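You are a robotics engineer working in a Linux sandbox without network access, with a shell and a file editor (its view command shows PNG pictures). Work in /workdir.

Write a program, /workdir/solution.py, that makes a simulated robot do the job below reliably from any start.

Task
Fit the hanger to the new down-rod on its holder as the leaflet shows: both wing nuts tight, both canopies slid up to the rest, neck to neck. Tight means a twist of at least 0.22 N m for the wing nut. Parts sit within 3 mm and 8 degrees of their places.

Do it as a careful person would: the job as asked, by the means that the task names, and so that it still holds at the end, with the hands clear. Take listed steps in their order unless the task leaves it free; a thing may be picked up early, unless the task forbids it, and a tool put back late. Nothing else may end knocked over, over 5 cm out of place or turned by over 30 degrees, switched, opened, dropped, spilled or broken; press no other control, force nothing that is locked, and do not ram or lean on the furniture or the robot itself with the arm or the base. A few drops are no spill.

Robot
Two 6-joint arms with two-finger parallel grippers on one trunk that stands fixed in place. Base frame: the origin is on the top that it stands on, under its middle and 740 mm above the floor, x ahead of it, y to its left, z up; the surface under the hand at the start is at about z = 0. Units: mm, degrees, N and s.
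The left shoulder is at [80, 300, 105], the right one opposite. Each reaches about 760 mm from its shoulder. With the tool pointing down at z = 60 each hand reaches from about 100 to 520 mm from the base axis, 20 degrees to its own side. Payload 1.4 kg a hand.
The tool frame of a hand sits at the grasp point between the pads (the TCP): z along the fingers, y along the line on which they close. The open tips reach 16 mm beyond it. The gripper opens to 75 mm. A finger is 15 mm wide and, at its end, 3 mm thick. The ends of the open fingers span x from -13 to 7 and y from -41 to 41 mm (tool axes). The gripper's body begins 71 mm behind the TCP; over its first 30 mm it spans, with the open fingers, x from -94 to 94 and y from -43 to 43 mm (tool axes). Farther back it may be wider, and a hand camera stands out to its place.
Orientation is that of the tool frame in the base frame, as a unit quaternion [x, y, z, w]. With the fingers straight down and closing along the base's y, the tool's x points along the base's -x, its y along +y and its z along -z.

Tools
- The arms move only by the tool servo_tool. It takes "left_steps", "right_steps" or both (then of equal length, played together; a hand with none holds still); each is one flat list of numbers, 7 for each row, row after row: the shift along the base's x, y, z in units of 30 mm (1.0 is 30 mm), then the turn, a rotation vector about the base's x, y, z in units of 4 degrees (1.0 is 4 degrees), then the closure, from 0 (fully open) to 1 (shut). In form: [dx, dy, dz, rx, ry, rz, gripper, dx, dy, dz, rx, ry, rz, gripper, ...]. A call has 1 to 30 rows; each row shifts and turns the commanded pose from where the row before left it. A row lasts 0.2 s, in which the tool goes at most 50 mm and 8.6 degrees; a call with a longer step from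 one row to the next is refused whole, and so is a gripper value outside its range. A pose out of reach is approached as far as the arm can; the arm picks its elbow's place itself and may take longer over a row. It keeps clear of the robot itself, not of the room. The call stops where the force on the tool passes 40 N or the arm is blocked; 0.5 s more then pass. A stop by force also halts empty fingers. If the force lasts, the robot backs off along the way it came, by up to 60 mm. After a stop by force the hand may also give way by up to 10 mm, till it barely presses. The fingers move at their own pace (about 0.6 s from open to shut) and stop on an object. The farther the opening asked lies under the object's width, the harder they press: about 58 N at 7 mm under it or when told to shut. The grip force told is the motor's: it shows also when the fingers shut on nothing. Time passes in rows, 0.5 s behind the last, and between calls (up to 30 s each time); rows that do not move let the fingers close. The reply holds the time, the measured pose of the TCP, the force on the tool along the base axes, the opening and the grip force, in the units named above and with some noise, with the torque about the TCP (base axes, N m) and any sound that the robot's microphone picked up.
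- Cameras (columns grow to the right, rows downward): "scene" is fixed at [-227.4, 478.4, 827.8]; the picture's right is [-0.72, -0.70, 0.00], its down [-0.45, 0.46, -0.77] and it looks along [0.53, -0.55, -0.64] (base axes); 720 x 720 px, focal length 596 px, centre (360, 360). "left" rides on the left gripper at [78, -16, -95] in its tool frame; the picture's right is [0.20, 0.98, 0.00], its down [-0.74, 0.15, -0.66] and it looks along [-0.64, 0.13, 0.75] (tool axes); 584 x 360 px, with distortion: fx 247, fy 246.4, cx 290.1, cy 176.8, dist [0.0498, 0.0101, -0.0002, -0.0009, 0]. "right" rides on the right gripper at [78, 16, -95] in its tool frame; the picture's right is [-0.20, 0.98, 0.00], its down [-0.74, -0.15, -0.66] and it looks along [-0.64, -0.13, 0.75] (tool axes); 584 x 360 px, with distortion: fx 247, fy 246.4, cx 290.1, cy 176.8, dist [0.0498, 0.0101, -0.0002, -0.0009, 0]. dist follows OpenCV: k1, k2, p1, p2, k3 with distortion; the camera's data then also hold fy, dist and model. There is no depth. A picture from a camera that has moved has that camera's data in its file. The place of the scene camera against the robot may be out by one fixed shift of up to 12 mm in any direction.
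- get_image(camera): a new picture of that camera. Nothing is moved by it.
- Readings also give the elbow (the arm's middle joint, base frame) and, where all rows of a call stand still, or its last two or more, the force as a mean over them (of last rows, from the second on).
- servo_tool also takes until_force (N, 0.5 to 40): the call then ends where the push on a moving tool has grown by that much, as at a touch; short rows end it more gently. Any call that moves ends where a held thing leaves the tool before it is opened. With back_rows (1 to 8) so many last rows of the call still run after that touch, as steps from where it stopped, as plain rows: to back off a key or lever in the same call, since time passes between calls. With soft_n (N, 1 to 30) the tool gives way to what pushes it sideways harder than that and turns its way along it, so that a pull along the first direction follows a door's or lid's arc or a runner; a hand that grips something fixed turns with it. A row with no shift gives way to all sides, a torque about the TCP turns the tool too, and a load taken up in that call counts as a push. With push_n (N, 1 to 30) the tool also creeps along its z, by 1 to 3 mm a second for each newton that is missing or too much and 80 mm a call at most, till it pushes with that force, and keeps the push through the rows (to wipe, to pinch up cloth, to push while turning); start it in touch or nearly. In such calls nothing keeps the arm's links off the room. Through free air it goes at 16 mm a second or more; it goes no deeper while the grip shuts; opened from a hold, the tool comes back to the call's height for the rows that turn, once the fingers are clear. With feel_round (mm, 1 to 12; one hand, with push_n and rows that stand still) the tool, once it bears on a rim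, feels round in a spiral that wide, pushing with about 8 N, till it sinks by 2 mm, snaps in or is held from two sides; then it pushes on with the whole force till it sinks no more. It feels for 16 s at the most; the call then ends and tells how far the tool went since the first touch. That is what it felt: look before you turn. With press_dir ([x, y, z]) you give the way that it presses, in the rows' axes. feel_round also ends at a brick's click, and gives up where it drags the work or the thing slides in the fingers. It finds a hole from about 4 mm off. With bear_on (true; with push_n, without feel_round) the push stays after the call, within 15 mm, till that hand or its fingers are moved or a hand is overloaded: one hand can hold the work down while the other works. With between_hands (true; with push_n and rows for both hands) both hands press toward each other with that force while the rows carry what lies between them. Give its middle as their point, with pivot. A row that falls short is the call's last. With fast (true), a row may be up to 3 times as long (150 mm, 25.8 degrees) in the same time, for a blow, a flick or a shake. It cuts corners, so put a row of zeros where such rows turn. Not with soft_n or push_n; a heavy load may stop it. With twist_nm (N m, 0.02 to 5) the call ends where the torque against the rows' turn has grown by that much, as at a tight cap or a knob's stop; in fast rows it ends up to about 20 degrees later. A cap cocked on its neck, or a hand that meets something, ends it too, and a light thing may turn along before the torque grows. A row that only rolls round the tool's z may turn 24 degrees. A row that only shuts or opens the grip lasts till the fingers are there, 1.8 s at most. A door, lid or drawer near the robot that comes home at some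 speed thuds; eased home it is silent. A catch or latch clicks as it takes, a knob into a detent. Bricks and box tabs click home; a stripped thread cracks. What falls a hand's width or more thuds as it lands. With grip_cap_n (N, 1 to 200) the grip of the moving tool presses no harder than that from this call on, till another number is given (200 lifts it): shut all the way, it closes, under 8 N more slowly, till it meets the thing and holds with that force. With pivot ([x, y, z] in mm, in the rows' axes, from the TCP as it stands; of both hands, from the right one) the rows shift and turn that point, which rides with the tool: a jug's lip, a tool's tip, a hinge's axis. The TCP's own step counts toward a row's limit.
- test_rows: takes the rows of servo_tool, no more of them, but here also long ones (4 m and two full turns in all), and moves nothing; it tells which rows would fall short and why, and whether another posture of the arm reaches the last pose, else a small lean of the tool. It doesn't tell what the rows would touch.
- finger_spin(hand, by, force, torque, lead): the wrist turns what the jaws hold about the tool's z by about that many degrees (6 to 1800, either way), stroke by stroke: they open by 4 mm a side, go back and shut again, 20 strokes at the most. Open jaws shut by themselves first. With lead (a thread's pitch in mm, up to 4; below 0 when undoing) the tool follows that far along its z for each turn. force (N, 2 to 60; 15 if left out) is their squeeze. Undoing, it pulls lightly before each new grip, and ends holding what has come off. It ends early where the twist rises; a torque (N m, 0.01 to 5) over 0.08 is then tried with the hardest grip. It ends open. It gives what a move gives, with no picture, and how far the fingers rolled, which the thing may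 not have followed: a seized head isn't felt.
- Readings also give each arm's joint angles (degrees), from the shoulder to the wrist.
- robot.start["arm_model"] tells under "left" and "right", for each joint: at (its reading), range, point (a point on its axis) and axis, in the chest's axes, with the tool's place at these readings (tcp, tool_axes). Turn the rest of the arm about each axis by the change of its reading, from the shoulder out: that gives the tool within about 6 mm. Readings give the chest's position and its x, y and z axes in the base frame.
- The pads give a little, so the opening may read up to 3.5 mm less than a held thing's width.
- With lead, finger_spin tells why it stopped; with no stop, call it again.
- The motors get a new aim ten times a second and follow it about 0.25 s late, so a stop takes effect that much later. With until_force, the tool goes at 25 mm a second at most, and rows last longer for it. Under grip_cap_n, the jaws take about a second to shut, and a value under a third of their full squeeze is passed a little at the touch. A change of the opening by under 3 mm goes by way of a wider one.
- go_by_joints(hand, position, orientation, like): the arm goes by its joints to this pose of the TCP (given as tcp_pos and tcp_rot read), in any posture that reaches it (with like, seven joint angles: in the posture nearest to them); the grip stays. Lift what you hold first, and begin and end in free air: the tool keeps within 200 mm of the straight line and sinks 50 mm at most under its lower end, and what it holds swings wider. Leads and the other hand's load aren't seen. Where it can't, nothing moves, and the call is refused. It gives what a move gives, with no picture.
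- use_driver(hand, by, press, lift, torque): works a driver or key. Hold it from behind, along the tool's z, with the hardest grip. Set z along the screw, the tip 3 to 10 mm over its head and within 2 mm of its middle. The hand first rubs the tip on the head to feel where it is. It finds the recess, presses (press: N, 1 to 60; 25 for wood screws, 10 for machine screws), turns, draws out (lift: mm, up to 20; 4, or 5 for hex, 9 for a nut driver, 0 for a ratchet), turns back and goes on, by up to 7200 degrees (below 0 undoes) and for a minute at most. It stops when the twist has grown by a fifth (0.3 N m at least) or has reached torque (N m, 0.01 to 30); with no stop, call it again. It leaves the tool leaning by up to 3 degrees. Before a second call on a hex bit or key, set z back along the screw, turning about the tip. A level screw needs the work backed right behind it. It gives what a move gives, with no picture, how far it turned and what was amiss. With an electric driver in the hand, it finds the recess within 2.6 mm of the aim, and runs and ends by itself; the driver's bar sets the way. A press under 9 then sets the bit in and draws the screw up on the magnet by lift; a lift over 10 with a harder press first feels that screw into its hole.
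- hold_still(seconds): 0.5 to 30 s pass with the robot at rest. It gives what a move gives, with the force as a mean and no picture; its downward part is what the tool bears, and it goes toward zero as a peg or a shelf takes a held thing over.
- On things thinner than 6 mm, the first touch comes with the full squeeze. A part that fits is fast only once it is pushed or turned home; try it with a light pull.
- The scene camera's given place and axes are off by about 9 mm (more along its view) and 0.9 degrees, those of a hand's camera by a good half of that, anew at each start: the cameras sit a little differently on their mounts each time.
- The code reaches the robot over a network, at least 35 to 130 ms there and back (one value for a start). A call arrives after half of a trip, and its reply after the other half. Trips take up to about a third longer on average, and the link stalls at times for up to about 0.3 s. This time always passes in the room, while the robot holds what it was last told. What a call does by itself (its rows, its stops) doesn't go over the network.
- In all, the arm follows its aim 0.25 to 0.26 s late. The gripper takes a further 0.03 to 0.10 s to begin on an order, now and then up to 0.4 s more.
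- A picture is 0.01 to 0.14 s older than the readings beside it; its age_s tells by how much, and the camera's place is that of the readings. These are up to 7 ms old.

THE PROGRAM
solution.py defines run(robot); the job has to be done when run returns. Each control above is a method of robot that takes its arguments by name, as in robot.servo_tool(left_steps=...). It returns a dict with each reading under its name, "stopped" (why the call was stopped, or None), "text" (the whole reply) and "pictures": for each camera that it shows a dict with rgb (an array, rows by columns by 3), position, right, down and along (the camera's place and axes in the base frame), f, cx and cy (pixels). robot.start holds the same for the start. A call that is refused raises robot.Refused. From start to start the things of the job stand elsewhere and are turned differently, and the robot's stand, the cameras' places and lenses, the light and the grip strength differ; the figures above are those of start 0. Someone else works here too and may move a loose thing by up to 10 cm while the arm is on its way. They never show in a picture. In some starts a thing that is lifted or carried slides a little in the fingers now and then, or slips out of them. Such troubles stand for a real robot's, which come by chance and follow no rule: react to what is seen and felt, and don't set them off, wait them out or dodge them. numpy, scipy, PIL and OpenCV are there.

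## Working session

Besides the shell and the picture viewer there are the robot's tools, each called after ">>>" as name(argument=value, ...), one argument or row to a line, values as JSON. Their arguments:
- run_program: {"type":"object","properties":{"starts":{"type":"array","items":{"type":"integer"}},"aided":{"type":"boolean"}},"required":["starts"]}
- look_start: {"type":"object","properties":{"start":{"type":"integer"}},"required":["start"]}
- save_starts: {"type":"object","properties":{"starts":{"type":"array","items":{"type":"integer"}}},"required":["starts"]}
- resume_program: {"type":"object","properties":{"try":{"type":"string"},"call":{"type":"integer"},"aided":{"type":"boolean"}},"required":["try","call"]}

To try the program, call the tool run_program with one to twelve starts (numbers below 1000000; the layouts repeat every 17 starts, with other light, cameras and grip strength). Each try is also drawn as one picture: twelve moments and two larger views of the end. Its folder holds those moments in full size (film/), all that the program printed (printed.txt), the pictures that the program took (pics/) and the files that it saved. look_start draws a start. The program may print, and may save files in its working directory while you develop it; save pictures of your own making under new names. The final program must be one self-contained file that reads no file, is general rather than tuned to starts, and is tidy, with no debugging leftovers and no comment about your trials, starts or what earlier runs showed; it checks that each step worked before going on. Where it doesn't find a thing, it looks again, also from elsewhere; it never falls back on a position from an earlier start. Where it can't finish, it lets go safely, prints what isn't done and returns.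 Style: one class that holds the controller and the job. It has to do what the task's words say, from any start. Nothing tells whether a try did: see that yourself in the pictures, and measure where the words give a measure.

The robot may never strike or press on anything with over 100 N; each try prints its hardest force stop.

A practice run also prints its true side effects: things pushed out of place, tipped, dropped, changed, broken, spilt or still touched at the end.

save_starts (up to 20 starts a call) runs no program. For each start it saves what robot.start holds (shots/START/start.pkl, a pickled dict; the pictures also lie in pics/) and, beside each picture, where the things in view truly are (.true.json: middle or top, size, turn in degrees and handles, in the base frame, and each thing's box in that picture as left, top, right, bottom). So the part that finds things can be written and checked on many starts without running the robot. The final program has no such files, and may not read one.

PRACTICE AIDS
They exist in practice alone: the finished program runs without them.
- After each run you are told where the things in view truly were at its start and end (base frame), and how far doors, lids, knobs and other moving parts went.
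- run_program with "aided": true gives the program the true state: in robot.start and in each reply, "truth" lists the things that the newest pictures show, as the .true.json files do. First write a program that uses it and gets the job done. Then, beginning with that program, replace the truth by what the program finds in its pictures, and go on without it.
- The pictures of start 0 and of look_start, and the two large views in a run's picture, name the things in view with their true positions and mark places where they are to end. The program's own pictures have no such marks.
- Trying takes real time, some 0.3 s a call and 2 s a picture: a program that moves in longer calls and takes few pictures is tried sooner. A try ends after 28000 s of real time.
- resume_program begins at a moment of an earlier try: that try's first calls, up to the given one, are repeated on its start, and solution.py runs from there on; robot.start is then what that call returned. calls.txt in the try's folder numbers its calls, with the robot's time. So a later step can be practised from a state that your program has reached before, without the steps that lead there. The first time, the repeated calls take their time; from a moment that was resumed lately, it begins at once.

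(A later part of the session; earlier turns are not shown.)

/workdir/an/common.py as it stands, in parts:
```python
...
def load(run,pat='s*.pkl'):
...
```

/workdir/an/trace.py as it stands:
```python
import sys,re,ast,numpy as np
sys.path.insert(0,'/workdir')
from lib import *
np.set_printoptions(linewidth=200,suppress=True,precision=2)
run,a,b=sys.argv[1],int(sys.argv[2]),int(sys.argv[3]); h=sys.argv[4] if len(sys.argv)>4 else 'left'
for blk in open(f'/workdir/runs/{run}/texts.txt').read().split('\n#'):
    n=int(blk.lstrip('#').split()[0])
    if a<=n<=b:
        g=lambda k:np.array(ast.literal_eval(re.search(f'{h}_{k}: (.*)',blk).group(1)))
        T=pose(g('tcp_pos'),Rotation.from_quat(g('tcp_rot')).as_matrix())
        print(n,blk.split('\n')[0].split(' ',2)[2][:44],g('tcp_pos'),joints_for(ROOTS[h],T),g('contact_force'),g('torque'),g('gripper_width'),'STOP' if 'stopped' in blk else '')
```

```bash
cd /workdir; for d in runs/02[23]_*; do awk -v d=$(basename $d | cut -c10-) '/PLAN wing nut/{on=1;sw=$NF} /PLAN (reel|strap|canopy|washer)/{on=0} on&&/ try /{t=$7"/"$9} on&&/started/{s=$0; sub(/.*started/,"",s); c=0} on&&/ nut [123] /{h=$0; sub(/.*\[/,"",h); sub(/\].*/,"",h); n=split(h,a," "); H[++c]=a[3]; if(c==3) printf "%s %s sw%s %s h %s %s %s\n", d,t,sw,s,H[1],H[2],H[3]}' $d/log.txt; done | cut -c1-120; grep -n "PLAN wing nut" -A60 runs/023_start691/log.txt | sed -n '/c2.98\|2.98/,$p' | grep -v " look " | head -40 | cut -c1-170
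```

```text
511 2.69/1.06 sw150  [ 0.39 -0.42 -2.33] h 82.55 82.23 81.92
511 1.63/0.42 sw150  [-0.42  0.3  -2.28] h 82.63 82.39 82.14
512 2.49/1.66 sw150  [-0.71 -0.57 -2.26] h 82.58 82.41 81.97
513 1.96/0.39 sw150  [-0.87 -1.11 -2.36] h 82.76 82.49 82.25
513 2.19/0.72 sw150  [-0.28 -0.58 -1.99] h 82.67 82.39 82.03
515 1.41/0.6 sw150  [ 0.38  0.28 -2.52] h 82.96 82.73 82.55
515 1.8/1.41 sw150  [-0.56  1.   -1.76] h 82.57 82.39 82.1
517 2.19/1.15 sw150  [-0.41 -1.41 -2.75] h 82.51 82.38 82.11
517 1.72/0.47 sw150  [-0.36  0.69 -2.46] h 82.63 82.41 82.12
519 1.68/0.61 sw150  [-0.14  0.27 -2.42] h 82.57 82.39 82.06
519 2.36/0.62 sw150  [-0.74 -1.   -2.83] h 82.3 82.12 81.82
520 1.93/1.39 sw150  [ 0.28 -2.11 -2.78] h 82.56 82.53 82.25
520 1.71/1.34 sw150  [ 0.14 -0.57 -2.37] h 82.87 82.55 82.48
522 1.48/0.87 sw120  [-0.04  0.04 -2.09] h 82.51 82.27 81.89
522 1.54/1.17 sw120  [-0.16  0.8  -2.01] h 82.61 82.35 82.
523 2.1/0.75 sw150  [ 0.11 -0.83 -3.  ] h 82.54 82.36 82.06
523 2.38/0.59 sw150  [-0.09 -1.86 -3.84] h 81.84 81.63 81.43
525 1.77/1.53 sw150  [ 1.9  -1.06 -2.47] h 83.23 83.06 82.86
525 1.44/0.56 sw150  [ 0.63 -1.15 -2.39] h 82.71 82.48 82.18
526 2.29/0.83 sw150  [ 0.01 -1.12 -1.81] h 83. 82.69 82.41
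680 1.71/1.3 sw120  [-0.16 -0.26 -2.06] h 83.05 82.51 82.28
680 1.74/1.38 sw120  [-0.56  0.33 -2.36] h 82.65 82.34 81.98
682 1.96/1.4 sw150  [ 0.23 -1.08 -2.76] h 82.98 82.74 82.69
682 1.97/0.23 sw120  [ 0.43 -0.89 -2.55] h 82.95 82.67 82.48
683 2.1/0.64 sw150  [-0.04 -0.28 -2.48] h 82.9 82.55 82.33
683 1.84/0.54 sw150  [-0.38 -0.29 -1.97] h 82.93 82.46 82.26
684 1.73/0.95 sw150  [-0.11 -0.66 -2.98] h 83.05 82.91 82.8
684 1.73/0.6 sw150  [ 0.26 -0.65 -2.29] h 83.13 82.75 82.59
687 2.53/0.92 sw150  [ 0.6  -1.18 -2.37] h 83.18 82.73 82.57
687 1.62/0.52 sw150  [-0.24 -0.19 -2.59] h 82.85 82.49 82.29
688 2.45/1.46 sw150  [-0.2   0.23 -1.85] h 83.19 82.72 82.29
688 1.39/0.7 sw150  [ 0.25 -1.8  -3.01] h 82.15 82.28 81.97
689 1.85/0.9 sw150  [-0.64 -0.41 -2.79] h 82.48 82.11 81.92
689 1.66/0.56 sw150  [-0.18 -0.11 -2.44] h 82.96 82.65 82.22
690 2.82/0.95 sw150  [ 0.18 -1.27 -2.12] h 83.09 82.67 82.37
690 1.31/0.54 sw150  [-0.64 -0.45 -2.2 ] h 83.13 82.87 82.64
691 2.05/1.09 sw120  [ 0.09  0.32 -2.59] h 82.91 82.73 82.4
691 1.52/0.4 sw120  [-0.58 -1.07 -3.26] h 82.52 82.33 82.37
694 1.89/0.22 sw150  [ 0.15 -0.77 -2.69] h 82.95 82.66 82.33
696 2.45/1.33 sw150  [ 0.22 -0.43 -2.7 ] h 82.79 82.64 82.56
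696 2.22/0.48 sw150  [ 0.26 -0.1  -2.46] h 82.81 82.5 82.18
526:#578 t1051 c147 PLAN wing nut left 2.98 9.2 False 38.6 [0. 0. 1.] [ 0.  0. 76.] 120
528-#580 t1057 c147   refine wing nut True 0.92 100 [-1.27  2.01  0.49  0.37 -0.13  0.25] [-240.84  -39.16    9.08]
530-#582 t1059 c147   refine wing nut True 0.89 125 [ 0.08 -0.08  0.12  0.21 -0.14 -0.  ] [-240.86  -39.2     9.1 ]
532-#587 t1066 c147   grip True [((0.87), 114)] [-0.42  0.09 -0.36 -0.03 -0.14  0.22] sd [0.32 0.14 0.42 0.71 1.08 0.79]
534-#589 t1069 c148   grip True [((0.79), 114)] [ 0.04  0.02 -0.06  0.03  0.15  0.07] sd [0.32 0.14 0.44 0.72 1.14 0.82]
535-#589 t1069 c148   refine bolt True 0.54 21 [-0.15  0.44  0.03 -0.55 -0.21  0.02] [ 0.3   0.66 55.72]
536-#589 t1069 c148   refine bolt True 0.81 22 [ 0.08  0.    0.05 -0.03  0.13 -0.01] [  0.  -64.2  55.7]
538-#591 t1071 c148   grip True [((0.78), 114)] [-0.03 -0.    0.07 -0.03 -0.18  0.08] sd [0.32 0.14 0.44 0.72 1.11 0.86]
539-#592 t1073 c148 push 3 depth 0.17 off 0.2 [ 0.05  0.19 -0.  ]
541-#593 t1073 c148   grip True [((0.79), 114)] [-0.01 -0.01 -0.01  0.04 -0.04 -0.12] sd [0.32 0.14 0.44 0.72 1.1  0.86]
542-#593 t1073 c148 try 0 depth -0.19 off 0.63
544-#595 t1075 c148   grip True [((0.79), 114)] [ 0.04  0.02 -0.02 -0.06  0.14  0.22] sd [0.32 0.14 0.43 0.72 1.13 0.82]
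545-#595 t1075 c148   refine bolt True 0.59 21 [-0.05  0.13  0.01 -0.16 -0.06  0.01] [ 0.26  0.75 55.72]
546-#595 t1075 c148   refine bolt True 0.82 24 [ 0.1  -0.02  0.06 -0.    0.14 -0.  ] [  0.08 -64.2   55.71]
548-#597 t1077 c148   grip True [((0.79), 114)] [-0.05 -0.02  0.03  0.03 -0.15 -0.11] sd [0.32 0.14 0.44 0.72 1.11 0.85]
549-#598 t1079 c148 push 3 depth 1.16 off 0.53 [-0.51  0.13 -0.  ]
551-#599 t1079 c149   grip True [((0.78), 113)] [ 0.    0.    0.    0.04  0.05 -0.1 ] sd [0.32 0.14 0.43 0.72 1.12 0.85]
552-#599 t1079 c149 try 1 depth 1.0 off 0.63
554-#601 t1081 c149   grip True [((0.77), 113)] [ 0.05  0.02 -0.05 -0.06  0.14  0.2 ] sd [0.32 0.14 0.44 0.72 1.13 0.84]
555-#601 t1081 c149   refine bolt True 0.6 21 [-0.09  0.13 -0.01 -0.13 -0.1   0.01] [ 0.2   0.83 55.72]
556-#601 t1081 c149   refine bolt True 0.78 20 [ 0.06 -0.02  0.04  0.01  0.09 -0.02] [  0.13 -64.21  55.71]
558-#603 t1083 c149   grip True [((0.79), 114)] [-0.03 -0.01  0.02  0.04 -0.18 -0.12] sd [0.32 0.14 0.44 0.72 1.12 0.85]
559-#604 t1085 c149 push 3 depth -0.54 off 0.79 [ 0.14  0.15 -0.  ]
561-#605 t1085 c149   grip True [((0.77), 114)] [-0.   -0.    0.   -0.02  0.01  0.01] sd [0.32 0.14 0.44 0.72 1.12 0.86]
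562-#605 t1085 c149 try 2 depth -0.92 off 0.71
564-#607 t1087 c150   grip True [((0.75), 115)] [ 0.02  0.02  0.   -0.    0.09  0.1 ] sd [0.32 0.14 0.44 0.72 1.16 0.84]
565-#607 t1087 c150   refine bolt True 0.64 20 [ 0.08  0.07  0.06 -0.11  0.1  -0.  ] [ 0.26  0.89 55.73]
566-#607 t1087 c150   refine bolt True 0.83 24 [ 0.12 -0.02  0.06  0.01  0.17 -0.  ] [  0.22 -64.22  55.72]
568-#609 t1089 c150   grip True [((0.77), 114)] [-0.01 -0.02 -0.01  0.02 -0.08 -0.05] sd [0.32 0.14 0.44 0.72 1.11 0.84]
569-#610 t1091 c150 push 3 depth -0.7 off 1.5 [ 0.72 -0.66 -0.  ]
571-#611 t1091 c150   grip True [((0.79), 114)] [-0.01  0.    0.01 -0.   -0.04 -0.07] sd [0.32 0.14 0.44 0.72 1.11 0.84]
572-#611 t1091 c150 try 3 depth -1.01 off 1.52
574-#613 t1094 c150   grip True [((0.79), 114)] [ 0.02  0.02 -0.02 -0.04  0.14  0.15] sd [0.32 0.14 0.44 0.72 1.13 0.83]
575-#613 t1094 c150   refine bolt True 0.62 21 [ 0.1  -0.05  0.05  0.03  0.13 -0.  ] [ 0.33  0.87 55.73]
576-#613 t1094 c151   refine bolt True 0.7 24 [ 0.03 -0.03  0.02  0.03  0.05 -0.  ] [  0.24 -64.24  55.72]
578-#615 t1096 c151   grip True [((0.79), 113)] [-0.04 -0.02 -0.    0.03 -0.13 -0.1 ] sd [0.32 0.14 0.44 0.72 1.11 0.86]
579-#616 t1098 c151 push 3 depth 0.62 off 0.79 [-0.01 -0.15 -0.  ]
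581-#617 t1098 c151   grip True [((0.78), 113)] [ 0.    0.    0.02  0.03  0.   -0.12] sd [0.32 0.14 0.44 0.72 1.11 0.85]
582-#617 t1098 c151 try 4 depth 0.61 off 1.05
584-#619 t1100 c151   grip True [((0.77), 114)] [ 0.04  0.01 -0.05 -0.01  0.11  0.1 ] sd [0.32 0.14 0.44 0.72 1.15 0.84]
```

```bash
cd /workdir; for d in runs/023_*; do echo "$(basename $d | cut -c10-): $(awk '/CHECKPOINT the first canopy/{on=1} on&&/PLAN/{printf "| %s %s %s w%s ",$5,$6,$7,($5=="push"?$8" left"$9:$10)} on&&/ home /{printf "H(%.1f) ",$5-$6; h=1} on&&h&&/refine canopy/{s=$0; sub(/.*\[/,"",s); sub(/\].*/,"",s); split(s,a," "); printf "y%s ",a[2]; h=0} /END/{print ""}' $d/log.txt) END: $(grep 'refine canopy' $d/log.txt | tail -2 | sed 's/.*\[//' | awk '{printf "%s ",($1==""?$3:$2)}')"; done | cut -c1-330; python - <<'E'
import json,glob
LS=[-150,150,-250,150,150,50,0,-450,50,150,-400,-100,-100,150,50,-250,50]
for f in sorted(glob.glob('/workdir/runs/023_*/truth.json')):
    k=int(f.split('start')[1].split('/')[0]); T=[t for t in json.load(open(f)) if t['name']=='new canopy']
    print(k,[(t['centre'][1]-LS[k%17]-164) for t in T if abs(t['centre'][2]-52)<4 and abs(t['centre'][0]-460+50*(k%17==10))<4][-8:])
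E
```

```text
680: | canopy right 1.26 w27.0 H(-0.7) y-246.64 | canopy right 2.68 w3.0 H(1.0) y-299.91  END: -245.13 -299.9 
682: | canopy right 1.41 w27.0 H(-0.4) y-246.63 | canopy right 5.32 w3.0 | canopy right 5.3 w3.0 H(-0.4) y-299.4  END: -245.58 -300.48 
683: | canopy right 1.8 w3.0  END: -303.99 -304. 
684: | canopy right 1.64 w3.0 | canopy left 1.59 w27.0 H(-0.2) y-246.83 | canopy right 3.92 w3.0 H(1.3) y-301.4 | push right 3.02 w3.0 left2.8 H(0.3) y-303.18 | push right 2.99 w3.0 left4.58 H(-0.0) y-302.75 | push right 2.98 w3.0 left4.15 H(-1.4) y-301.52  END: -244.87 -303.02 
686:  END: -281.91 -119.77 
687: | canopy right 1.46 w3.0 | canopy right 1.38 w27.0 H(-0.3) y-246.94 | canopy right 5.27 w3.0 | canopy right 5.16 w27.0 H(0.6) y-341.66 | push right 8.77 w27.0 left43.06 H(-0.2) y-299.97  END: -245.27 -301.02 
688: | canopy right 3.19 w27.0 H(-0.4) y-247.11 | canopy right 2.18 w3.0 H(0.9) y-299.93  END: -247.36 -299.93 
689: | canopy right 1.89 w3.0 | canopy right 1.89 w3.0 | canopy left 1.83 w27.0 H(-0.4) y-246.73 | canopy right 3.41 w3.0 | canopy right 1.14 w3.0 H(-0.3) y-299.71  END: -244.9 -300.33 
690: | canopy right 1.26 w27.0 H(-0.7) y-246.7 | canopy right 4.81 w3.0 | canopy right 4.33 w27.0 H(-1.1) y-340.13 | push right 8.58 w27.0 left41.53 H(1.2) y-300.79  END: -245.5 -301.21 
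691: | canopy right 1.36 w27.0 H(-0.4) y-247. | canopy right 2.69 w3.0 H(0.3) y-299.57  END: -244.68 -299.56 
694:  END: 
696: | canopy right 3.46 w3.0 | canopy right 3.51 w27.0 H(-0.3) y-247.06 | canopy right 2.52 w3.0 | canopy right 2.72 w3.0 | canopy right 2.54 w3.0 | canopy right 2.63 w3.0 | canopy right 2.63 w3.0 | canopy right 2.59 w3.0  END: -493.82 -493.39 
680 [-345.0, -336.0, -320.0, -312.0, -304.0, -298.0, -246.0, -299.0]
682 [-338.0, -328.0, -322.0, -314.0, -305.0, -246.0, -298.0, -299.0]
683 []
684 [-298.0, -299.0, -302.0, -302.0, -299.0, -246.0, -300.0, -301.0]
686 []
687 [-332.0, -325.0, -317.0, -308.0, -301.0, -246.0, -299.0, -299.0]
688 [-337.0, -329.0, -321.0, -313.0, -305.0, -298.0, -246.0, -299.0]
689 [-321.0, -313.0, -306.0, -298.0, -246.0, -245.0, -299.0, -299.0]
690 [-333.0, -326.0, -316.0, -309.0, -301.0, -246.0, -300.0, -300.0]
691 [-336.0, -328.0, -320.0, -312.0, -304.0, -245.0, -298.0, -299.0]
694 []
696 [-290.0, -281.0, -272.0, -264.0, -256.0, -249.0, -247.0, -247.0]
```

```bash
cd /workdir; awk '/CHECKPOINT the second canopy/{on=1} on' runs/023_start684/log.txt | grep -v " look " | cut -c1-175 | tail -62 | head -56
```

```text
#760 t1413 c165   refine canopy True 0.81 282 [ 0.1   0.33  0.56 -1.85 -1.72  1.68] [ -50.72 -659.58   27.38]
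#765 t1419 c165   grip True [((0.8), 313)] [ 0.79  3.73 -0.9  -1.37  0.19  2.37] sd [0.1  0.16 0.28 1.55 0.24 0.87]
#767 t1426 c166   grip True [((0.82), 315)] [-0.05  0.16  0.14 -0.13 -0.16  0.24] sd [0.12 0.13 0.23 0.6  0.21 0.35]
#767 t1426 c166   refine rod False 0.31 19 [-1.   -0.11 -0.66 -0.02  0.08 -0.2 ] [   0.25 -200.13   52.85]
#769 t1428 c166   grip True [((0.85), 317)] [-0.14  0.06  0.19  0.01  0.   -0.02] sd [0.11 0.13 0.22 0.59 0.21 0.34]
#770 t1430 c166 push 2.5 depth -1.58 off 3.37 [-2.95  0.    1.62]
#772 t1432 c166   grip True [((0.83), 314)] [-0.27 -0.14  0.03  0.11 -0.19 -0.17] sd [0.1  0.13 0.21 0.59 0.21 0.34]
#772 t1432 c166   refine rod False 0.18 18 [-0.08 -0.38 -0.34 -0.02  0.02 -0.07] [   0.25 -200.13   52.85]
#774 t1434 c167   grip True [((0.83), 318)] [ 0.68  0.14 -0.58 -0.16  0.14  0.26] sd [0.1  0.12 0.21 0.59 0.2  0.34]
#775 t1436 c167 push 2.5 depth -0.06 off 1.38 [ 1.34  0.   -0.35]
#777 t1438 c167   grip True [((0.84), 316)] [-0.76 -0.26  0.46  0.27 -0.01 -0.47] sd [0.11 0.12 0.2  0.59 0.21 0.34]
#777 t1438 c167   refine rod False 0.28 18 [-0.11 -0.7  -0.64 -0.03  0.03 -0.11] [   0.25 -200.13   52.85]
#779 t1440 c168   grip True [((0.83), 318)] [ 0.39  0.15 -0.2  -0.12  0.17  0.2 ] sd [0.11 0.13 0.23 0.6  0.21 0.34]
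#780 t1443 c168 push 2.5 depth -0.45 off 0.46 [ 0.85  0.   -0.42]
#782 t1445 c168   grip True [((0.79), 315)] [ 0.09 -0.14 -0.36  0.08  0.22 -0.16] sd [0.12 0.12 0.23 0.59 0.21 0.35]
#782 t1445 c168   refine rod True 0.81 23 [-1.04 -0.76 -0.1  -0.02  0.04 -0.39] [  -0.66 -200.27   52.87]
#784 t1447 c168   grip True [((0.83), 319)] [ 0.14  0.09 -0.1  -0.07 -0.09  0.13] sd [0.1  0.12 0.21 0.59 0.2  0.34]
#785 t1449 c168 push 2.5 depth 1.35 off 1.8 [ 0.69  0.   -0.46]
#786 t1450 c168 push 5.5 depth 5.03 off 2.56 [ 1.69  0.   -0.35]
#787 t1450 c169   grip True [((0.83), 315)] [-0.5  -0.02  0.59  0.09 -0.06 -0.15] sd [0.1  0.12 0.2  0.59 0.21 0.34]
#787 t1450 c169 try 3 depth 4.88 off 1.79
#788 t1452 c169 down 13.5 12.65 1.77
#789 t1454 c169 down 21.5 20.91 1.9
#790 t1456 c169 down 29.5 28.16 1.78
#791 t1457 c169 down 37.5 36.83 1.72
#792 t1459 c169 down 45.5 44.69 1.77
#793 t1460 c169 down 53.5 52.28 2.05
#794 t1462 c169 down 61.5 60.3 0.92
#795 t1464 c169 down 69.5 68.15 1.63
#796 t1465 c169 down 77.5 75.06 1.2
#797 t1467 c169 down 77.8 75.36 1.61
#798 t1467 c169   grip True [((0.86), 318)] [ 0.22  0.06 -0.11 -0.04  0.14  0.06] sd [0.09 0.11 0.2  0.59 0.2  0.33]
#798 t1467 c169 home 76.8 75.5 1.85
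#801 t1471 c170   refine canopy True 0.9 251 [-1.36 -3.58  0.23  2.56 -0.03 -0.14] [  -2.79 -301.4    51.8 ]
#801 t1471 c170 CHECKPOINT the second canopy rss 338
#801 t1471 c170 PLAN push right 3.02 3.0 2.8
#803 t1474 c170   refine canopy True 0.88 275 [-1.17  0.26 -1.13 -0.22  0.02 -0.21] [  -3.14 -301.43   51.69]
#805 t1477 c171   refine canopy True 0.91 367 [ 0.46 -0.7  -0.19  0.04  0.04 -0.2 ] [  -3.06 -301.57   51.67]
#809 t1482 c171 down 78.5 74.42 3.76
#810 t1482 c171   grip True [((0.93), 455)] [ 0.78  2.77  2.39  0.19  2.26 -0.26] sd [0.1  0.12 0.16 1.56 0.07 1.12]
#810 t1482 c171 home 76.8 76.51 1.24
#813 t1486 c172   refine canopy True 0.92 340 [-0.62 -6.21 -0.76  3.18  0.04  0.12] [  -2.49 -303.18   51.57]
#813 t1486 c172 CHECKPOINT the second canopy rss 338
#813 t1486 c172 PLAN push right 2.99 3.0 4.58
#815 t1489 c172   refine canopy True 0.89 278 [-0.21 -0.16 -0.49 -0.06 -0.05 -0.07] [  -2.53 -303.23   51.5 ]
#817 t1491 c173   refine canopy True 0.91 364 [-0.32  0.32 -0.21 -0.02 -0.13 -0.02] [  -2.6  -303.15   51.47]
#821 t1497 c173 down 79.2 77.23 2.21
#822 t1497 c173   grip True [((0.85), 430)] [-0.46  1.91 -0.02  0.54 -1.21 -0.69] sd [0.1  0.12 0.17 1.45 0.09 1.13]
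#822 t1497 c173 home 76.8 76.85 0.55
#825 t1501 c173   refine canopy True 0.92 330 [-0.57 -5.53 -0.55  2.95  0.06  1.07] [  -2.44 -302.75   51.62]
#825 t1501 c173 CHECKPOINT the second canopy rss 338
#825 t1501 c174 PLAN push right 2.98 3.0 4.15
#827 t1504 c174   refine canopy True 0.89 275 [ 0.28 -0.69 -0.46 -0.05 -0.05 -0.14] [  -2.36 -302.96   51.54]
#829 t1506 c174   refine canopy True 0.91 372 [-0.62  0.29 -0.48 -0.06 -0.12 -0.05] [  -2.5  -302.91   51.48]
#833 t1512 c174 down 79.9 75.68 4.2
#834 t1512 c175   grip True [((0.88), 462)] [ 2.04  3.24  1.44 -0.47 -1.17  0.63] sd [0.09 0.11 0.15 1.48 0.08 1.18]
```

```bash
cd /workdir/an; python trace.py 023_start684 794 838 right | cut -c1-150; python show.py 023_start684 798 801 805 810 813 822 825 834 both r=70 s=400 c=4
```

```text
794 {'right_steps': 5} [468.3 -22.2  98.7] [ 27.25  14.74 131.34 -31.15  -5.84 100.47] [-4.9 -3.9 -0.5] [-0.09 -0.11  0.  ] 4.6 
795 {'right_steps': 5} [467.8 -14.4  98.2] [ 28.34  15.41 130.44 -30.74  -5.11 101.3 ] [-4.1 -3.2  1.4] [-0.03  0.    0.05] 4.6 
796 {'right_steps': 5} [468.2  -7.3  98.9] [ 29.43  15.92 129.47 -30.3   -3.9  101.63] [-4.8 -5.3  1.1] [-0.1   0.02  0.22] 4.6 
797 {'right_steps': 3} [467.9  -6.9  99. ] [ 29.44  15.91 129.43 -30.28  -4.03 101.42] [-5.2 -6.3  0.7] [-0.07 -0.01  0.13] 4.6 
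799 {'right_steps': 2} [467.8  -5.3 101. ] [ 29.53  15.88 129.22 -30.24  -4.3  101.77] [-3.2 -2.4  0. ] [-0.11  0.05  0.  ] 17.1 
800 {'right_steps': 9} [440.5 -26.8 118.9] [ 28.69   6.51 135.95 -27.75  -4.84 101.66] [ 3.8  3.  -1.7] [ 0.05 -0.04 -0.08] 17.1 
802 {'right_steps': 10} [457.6 -41.8 114.1] [ 20.08  11.88 127.41 -16.27 -23.95 107.62] [-3.4 -1.2  0.4] [-0.05 -0.12  0.  ] 14.3 
804 {'right_steps': 7} [465.5 -26.3 100.3] [ 21.99  16.21 125.28 -18.44 -22.33 108.56] [-4.9 -2.   1. ] [-0.04  0.05  0.02] 14.3 
806 {'right_steps': 3} [474.  -17.1  91.7] [ 22.86  19.45 123.   -19.3  -21.53 109.17] [-3.7 -2.8  2. ] [-0.04  0.04  0.07] 14.3 
807 {'right_steps': 3} [476.9 -15.8  90.9] [ 22.87  20.2  122.55 -20.03 -21.55 109.27] [-2.  -1.6  2.2] [-0.07  0.05  0.03] 14.3 
808 {'right_steps': 2, 'grip_cap_n': 200} [476.  -15.6  91.3] [ 22.76  20.22 122.58 -20.07 -22.16 109.28] [-8.4 -6.5  4.4] [-0.41  0.17  0.06] 3.1 
809 {'right_steps': 5} [476.7 -12.   94.3] [ 23.4   19.65 119.39 -13.64 -20.91 106.95] [ -5.1 -10.1  -0.5] [-0.18  0.17  0.24] 3.0 
811 {'right_steps': 2} [477.7  -8.7  97.6] [ 23.8   19.69 119.34 -14.77 -20.58 106.98] [-3.  -1.5 -0.9] [-0.04  0.02  0.06] 15.2 
812 {'right_steps': 8} [456.6 -35.7 118.5] [ 21.26  11.22 124.68 -11.06 -22.33 105.53] [ 4.   1.1 -1.5] [ 0.01 -0.08 -0.06] 15.2 
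814 {'right_steps': 6} [456.6 -45.7 111.5] [ 19.36  12.01 128.17 -17.04 -25.01 107.64] [-0.7 -0.4  3. ] [-0.08  0.05 -0.04] 15.2 
816 {'right_steps': 7} [466.7 -30.   99.3] [ 20.98  16.79 125.4  -19.27 -24.23 108.41] [-4.2 -2.   0.1] [-0.03  0.    0.09] 15.2 
818 {'right_steps': 3} [475. -19.  93.] [ 22.12  19.84 122.99 -20.18 -23.27 109.08] [-3.9 -2.1  1. ] [-0.04  0.07  0.09] 15.2 
819 {'right_steps': 3} [477.  -17.4  92.4] [ 22.27  20.33 122.46 -20.2  -23.05 109.12] [-3.7 -2.4  1.1] [-0.06  0.09  0.06] 15.2 
820 {'right_steps': 2, 'grip_cap_n': 200} [477.5 -17.9  90.8] [ 22.2   20.56 122.45 -20.28 -23.03 109.11] [-7.1 -2.3  1. ] [-0.06 -0.03  0.04] 4.2 
821 {'right_steps': 5} [478.1 -10.1  94.9] [ 23.67  19.87 119.18 -14.08 -20.45 107.15] [-0.4 -4.1 -2.9] [-0.01  0.04  0.15] 4.1 
823 {'right_steps': 2} [477.4  -8.5  95.5] [ 23.95  19.78 119.18 -14.11 -20.18 107.21] [ 1.1 -0.8 -3.3] [-0.03  0.07  0.1 ] 16.4 
824 {'right_steps': 8} [456.8 -33.5 119.6] [ 21.69  11.17 124.26 -10.48 -21.72 106.01] [ 5.   2.6 -1.3] [-0.01 -0.05 -0.07] 16.4 
826 {'right_steps': 7} [457.6 -45.5 110.8] [ 19.08  12.52 127.19 -15.83 -25.83 106.79] [-1.  -0.9  2.4] [-0.06  0.03 -0.02] 14.9 
828 {'right_steps': 7} [468.7 -28.6 102.1] [ 20.94  16.98 124.49 -18.73 -24.56 107.84] [-1.6 -0.7  2.8] [-0.04  0.04  0.05] 14.9 
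830 {'right_steps': 3} [475.7 -19.   92.5] [ 21.86  20.23 122.44 -19.78 -24.03 108.33] [-4.2 -2.9  1.1] [0.   0.05 0.1 ] 14.9 
831 {'right_steps': 3} [477.3 -18.   91.8] [ 21.91  20.68 122.12 -20.08 -23.98 108.3 ] [-4.5 -1.9  1.1] [-0.02  0.06  0.04] 14.9 
832 {'right_steps': 2, 'grip_cap_n': 200} [476.5 -17.3  89.7] [ 22.05  20.8  121.91 -19.38 -23.84 108.07] [-5.9 -3.7 -0.9] [-0.17 -0.04  0.18] 2.8 
833 {'right_steps': 6} [477.2 -11.7  93.5] [ 23.48  19.76 118.86 -12.77 -20.61 106.25] [-2.3 -8.9  0.2] [-0.12  0.14  0.43] 2.9 
835 {'right_steps': 2} [477.3  -8.9  96.3] [ 23.86  19.65 118.83 -13.35 -20.3  106.58] [-0.9 -0.4 -1.9] [-0.02  0.07  0.03] 14.7 
836 {'right_steps': 8} [455.9 -35.2 119.2] [ 21.45  10.97 123.87  -9.09 -21.95 105.1 ] [ 3.9  2.1 -1.6] [ 0.06 -0.03 -0.13] 14.7 
838 {'right_steps': 22} [ 137.2 -513.3  220.9] [-70.65 -25.79 105.09  68.17  -0.94  -0.74] [-0.4 -0.2 -3.4] [-0.02 -0.1   0.  ] 14.7 
```

View /workdir/tmp/a.png

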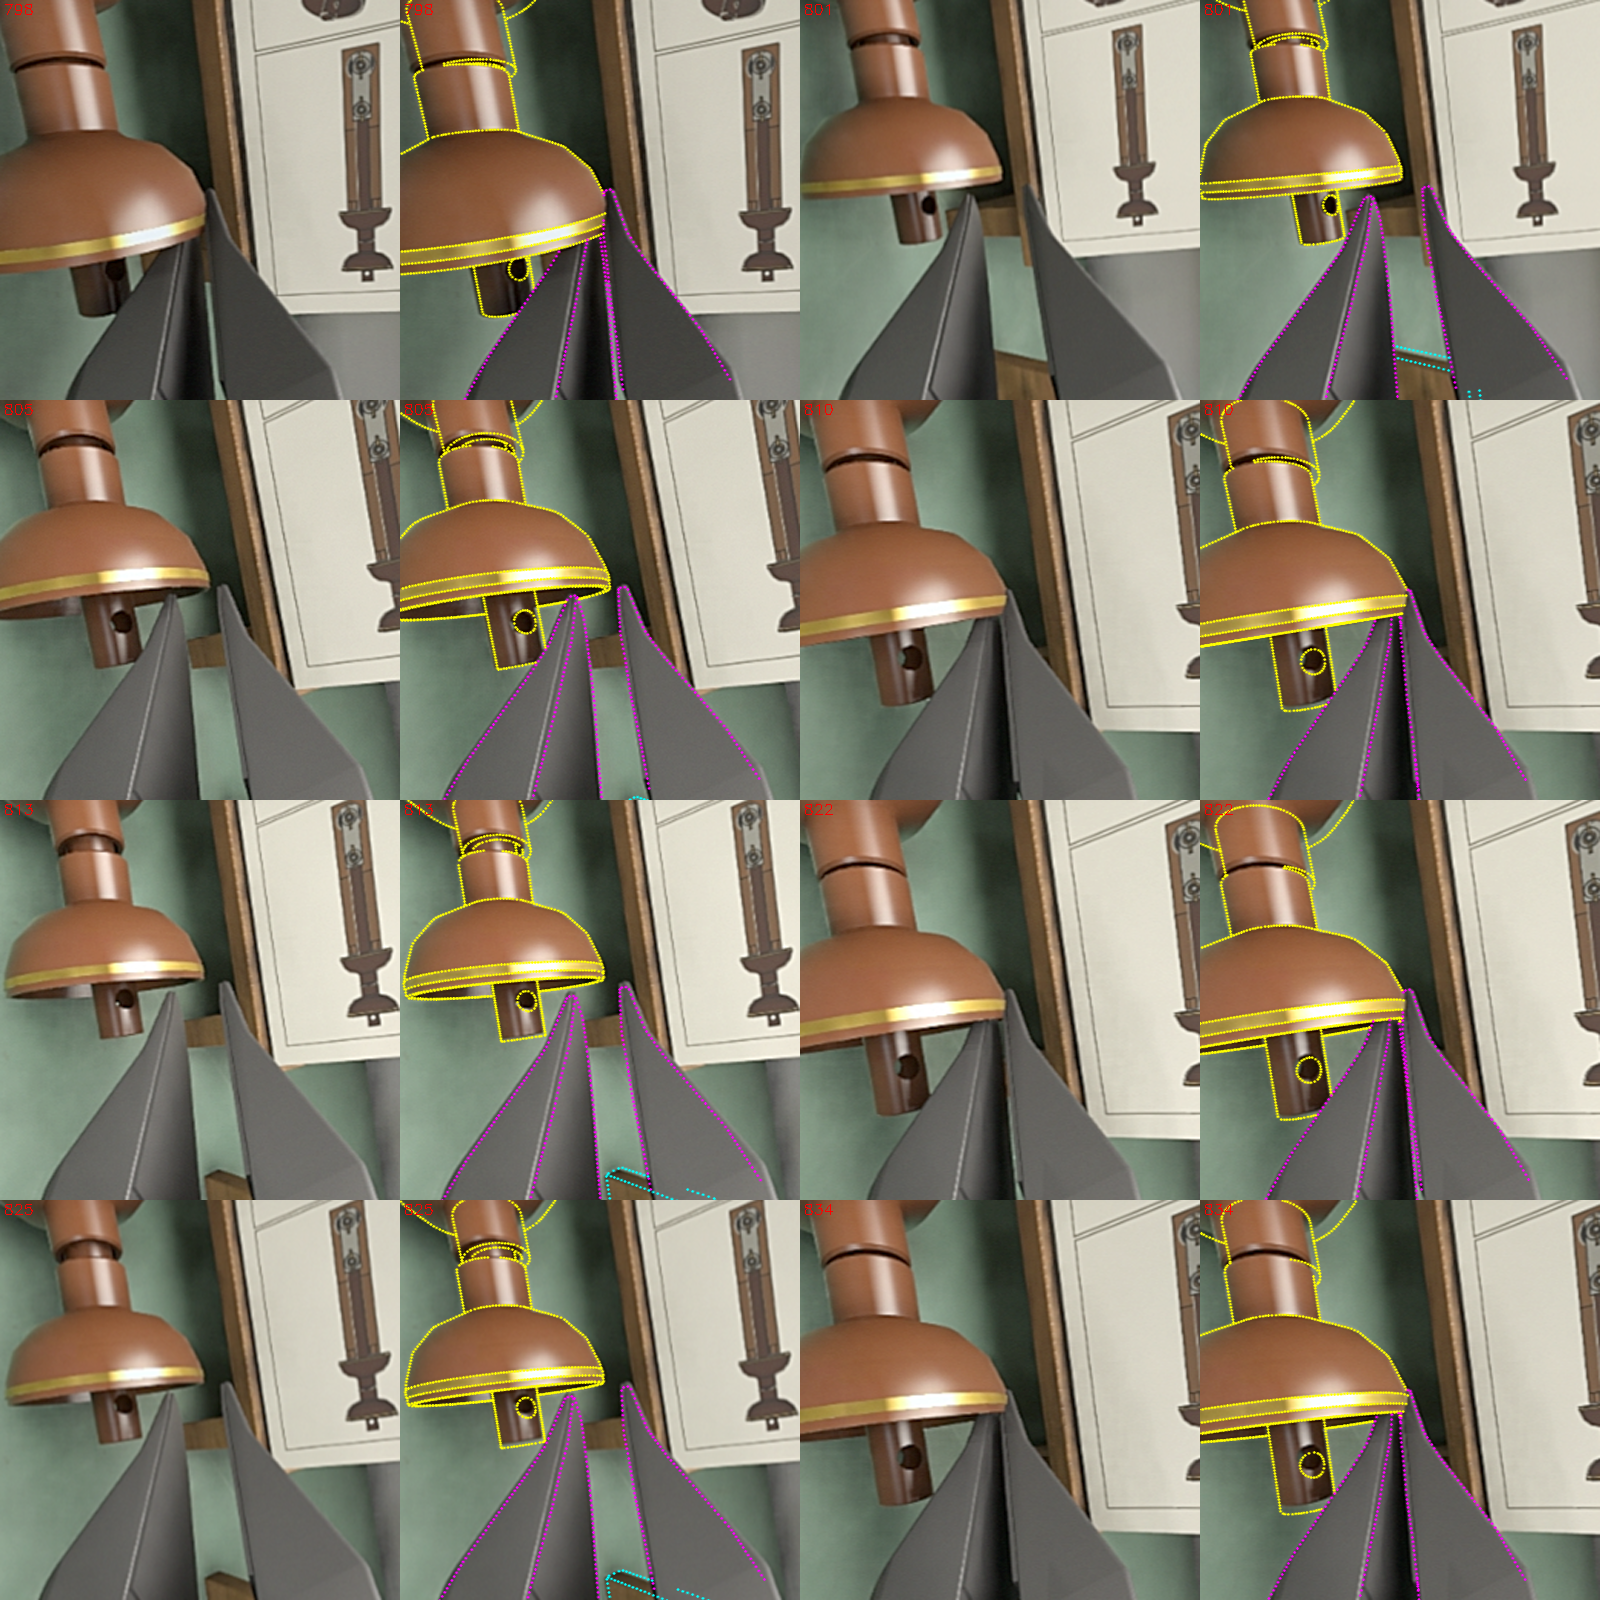

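```bash
cd /workdir; sed -n '/^def outline/,/^def /p' src/c_vision.py | head -12; grep -n "joint_margin\|\.moves\|ELBOW_RESERVE\|free_path" src/*.py an/plantest.py | cut -c1-160; cat build.py; cat setm.py | head -50
```

```text
def outline(view, mesh, frame, around=None, spacing=3.0, border=3):
    """Visible points on the mesh's edges, each with its normal in the picture and what lies on either side."""
    to_camera = inverse(view.camera)
    body = placed(mesh, to_camera @ frame)
    front = np.einsum("ijk,ik->ij", body.sides, body.edges[:, 0]) < 0
    crease = np.einsum("ij,ij->i", body.sides[:, 0], body.sides[:, 1]) < 0.82
    edges = np.flatnonzero(((front[:, 0] != front[:, 1]) | (crease & front.all(1)))
                           & (body.edges[..., 2].min(1) > 15))
    ends = to_pixels(view.lens, body.edges[edges])
    counts = np.minimum(np.linalg.norm(ends[:, 1] - ends[:, 0], axis=1), 600) / spacing
    counts = np.diff(np.floor(np.r_[0, np.cumsum(counts)] + 0.5)).astype(int)
    edge = np.repeat(edges, counts)
src/a_geometry.py:150:def joint_margin(joints):
src/d_planning.py:59:    return postures[(gaps @ [4, 3, 2, 1] + 20 * np.minimum(joint_margin(postures).min(1), 3)).argmax(), -1]
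src/d_planning.py:62:def free_path(root, start, goal, balls, solids, wanted, offsets):
src/e_job.py:24:ELBOW_RESERVE = np.array([0, 0, 8, 0, 0, 0])
src/e_job.py:274:        if joint_margin(wanted[-1]) < min(joint_margin(arm.joints), 0) - 2.5:
src/e_job.py:286:        aims = np.clip(aims, JOINT_LOW + 0.5 - ELBOW_RESERVE, JOINT_HIGH - 0.5)
src/e_job.py:324:        path = free_path(root, self.posture(arm), end, balls, solids, 22 + self.unsureness(arm),
src/e_job.py:374:        margin = joint_margin(joints - self.joint_errors(arm, arm.joints))
src/e_job.py:395:        return ((gaps > 0.5) & (joint_margin(joints - self.joint_errors(arm, arm.joints)) > 1)).any()
src/e_job.py:582:        if direct and (direct.cost < 7 or direct.thing.moves):
src/e_job.py:962:        thing.moves += 1
an/plantest.py:38:            if stg: p.thing.moves+=1; p.thing.frame=nearest_rest(p.thing.kind,p.goal)
import glob,os
def source(): return '\n\n'.join(open(f).read().strip('\n')+'\n' for f in sorted(glob.glob('/workdir/src/*.py')))
def write():
    if open('/workdir/lib.py').read()!=source():
        t=f'/workdir/tmp/lib{os.getpid()}.py'; open(t,'w').write(source()); os.replace(t,'/workdir/lib.py')
if __name__=='__main__': write()
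"""Replace defs in src/*.py by those on stdin (same name); new ones go after the one before; '#del name', '#after name'."""
import sys,re,glob,ast
def spans(path):
    s=open(path).read(); out={}
    for n in ast.parse(s).body:
        for m in ([n] if isinstance(n,ast.FunctionDef) else n.body if isinstance(n,ast.ClassDef) else []):
            if isinstance(m,ast.FunctionDef): out[(m.name,m is not n)]=(min([m.lineno]+[d.lineno for d in m.decorator_list])-1,m.end_lineno)
    return s.split('\n'),out
def find(name,meth):
    for p in sorted(glob.glob('/workdir/src/*.py')):
        L,S=spans(p)
        for k in ([(name,meth)] if meth is not None else [(name,True),(name,False)]):
            if k in S: return p,L,S[k],k[1]
text=sys.stdin.read(); blocks=[]; 
for line in text.split('\n'):
    start=re.match(r'(    )?(def |@)|#del |#after ',line)
    if start and not (blocks and blocks[-1][-1].strip().startswith('@')) and not (start.group(1) and blocks and blocks[-1][0].startswith('def ') and not line.startswith('    def __') and 'self' not in line and '@' not in line): blocks.append([line])
    elif blocks: blocks[-1].append(line)
prev=None
for b in blocks:
    while not b[-1].strip(): b.pop()
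    if b[0].startswith('#after'): prev=(b[0].split()[1],None); continue
    if b[0].startswith('#del'):
        for name in b[0].split()[1:]:
            p,L,(i,j),m=find(name,None); open(p,'w').write('\n'.join(L[:i]+L[j+(1 if m else 2):]))
        continue
    name=re.search(r'def (\w+)','\n'.join(b)).group(1); meth=b[0].startswith(' '); f=find(name,meth)
    if f: p,L,(i,j),_=f; L[i:j]=b
    else: p,L,(i,j),_=find(*prev); L[j:j]=['']*(1 if meth else 2)+b; print('new',name)
    open(p,'w').write('\n'.join(L)); prev=(name,meth)
```

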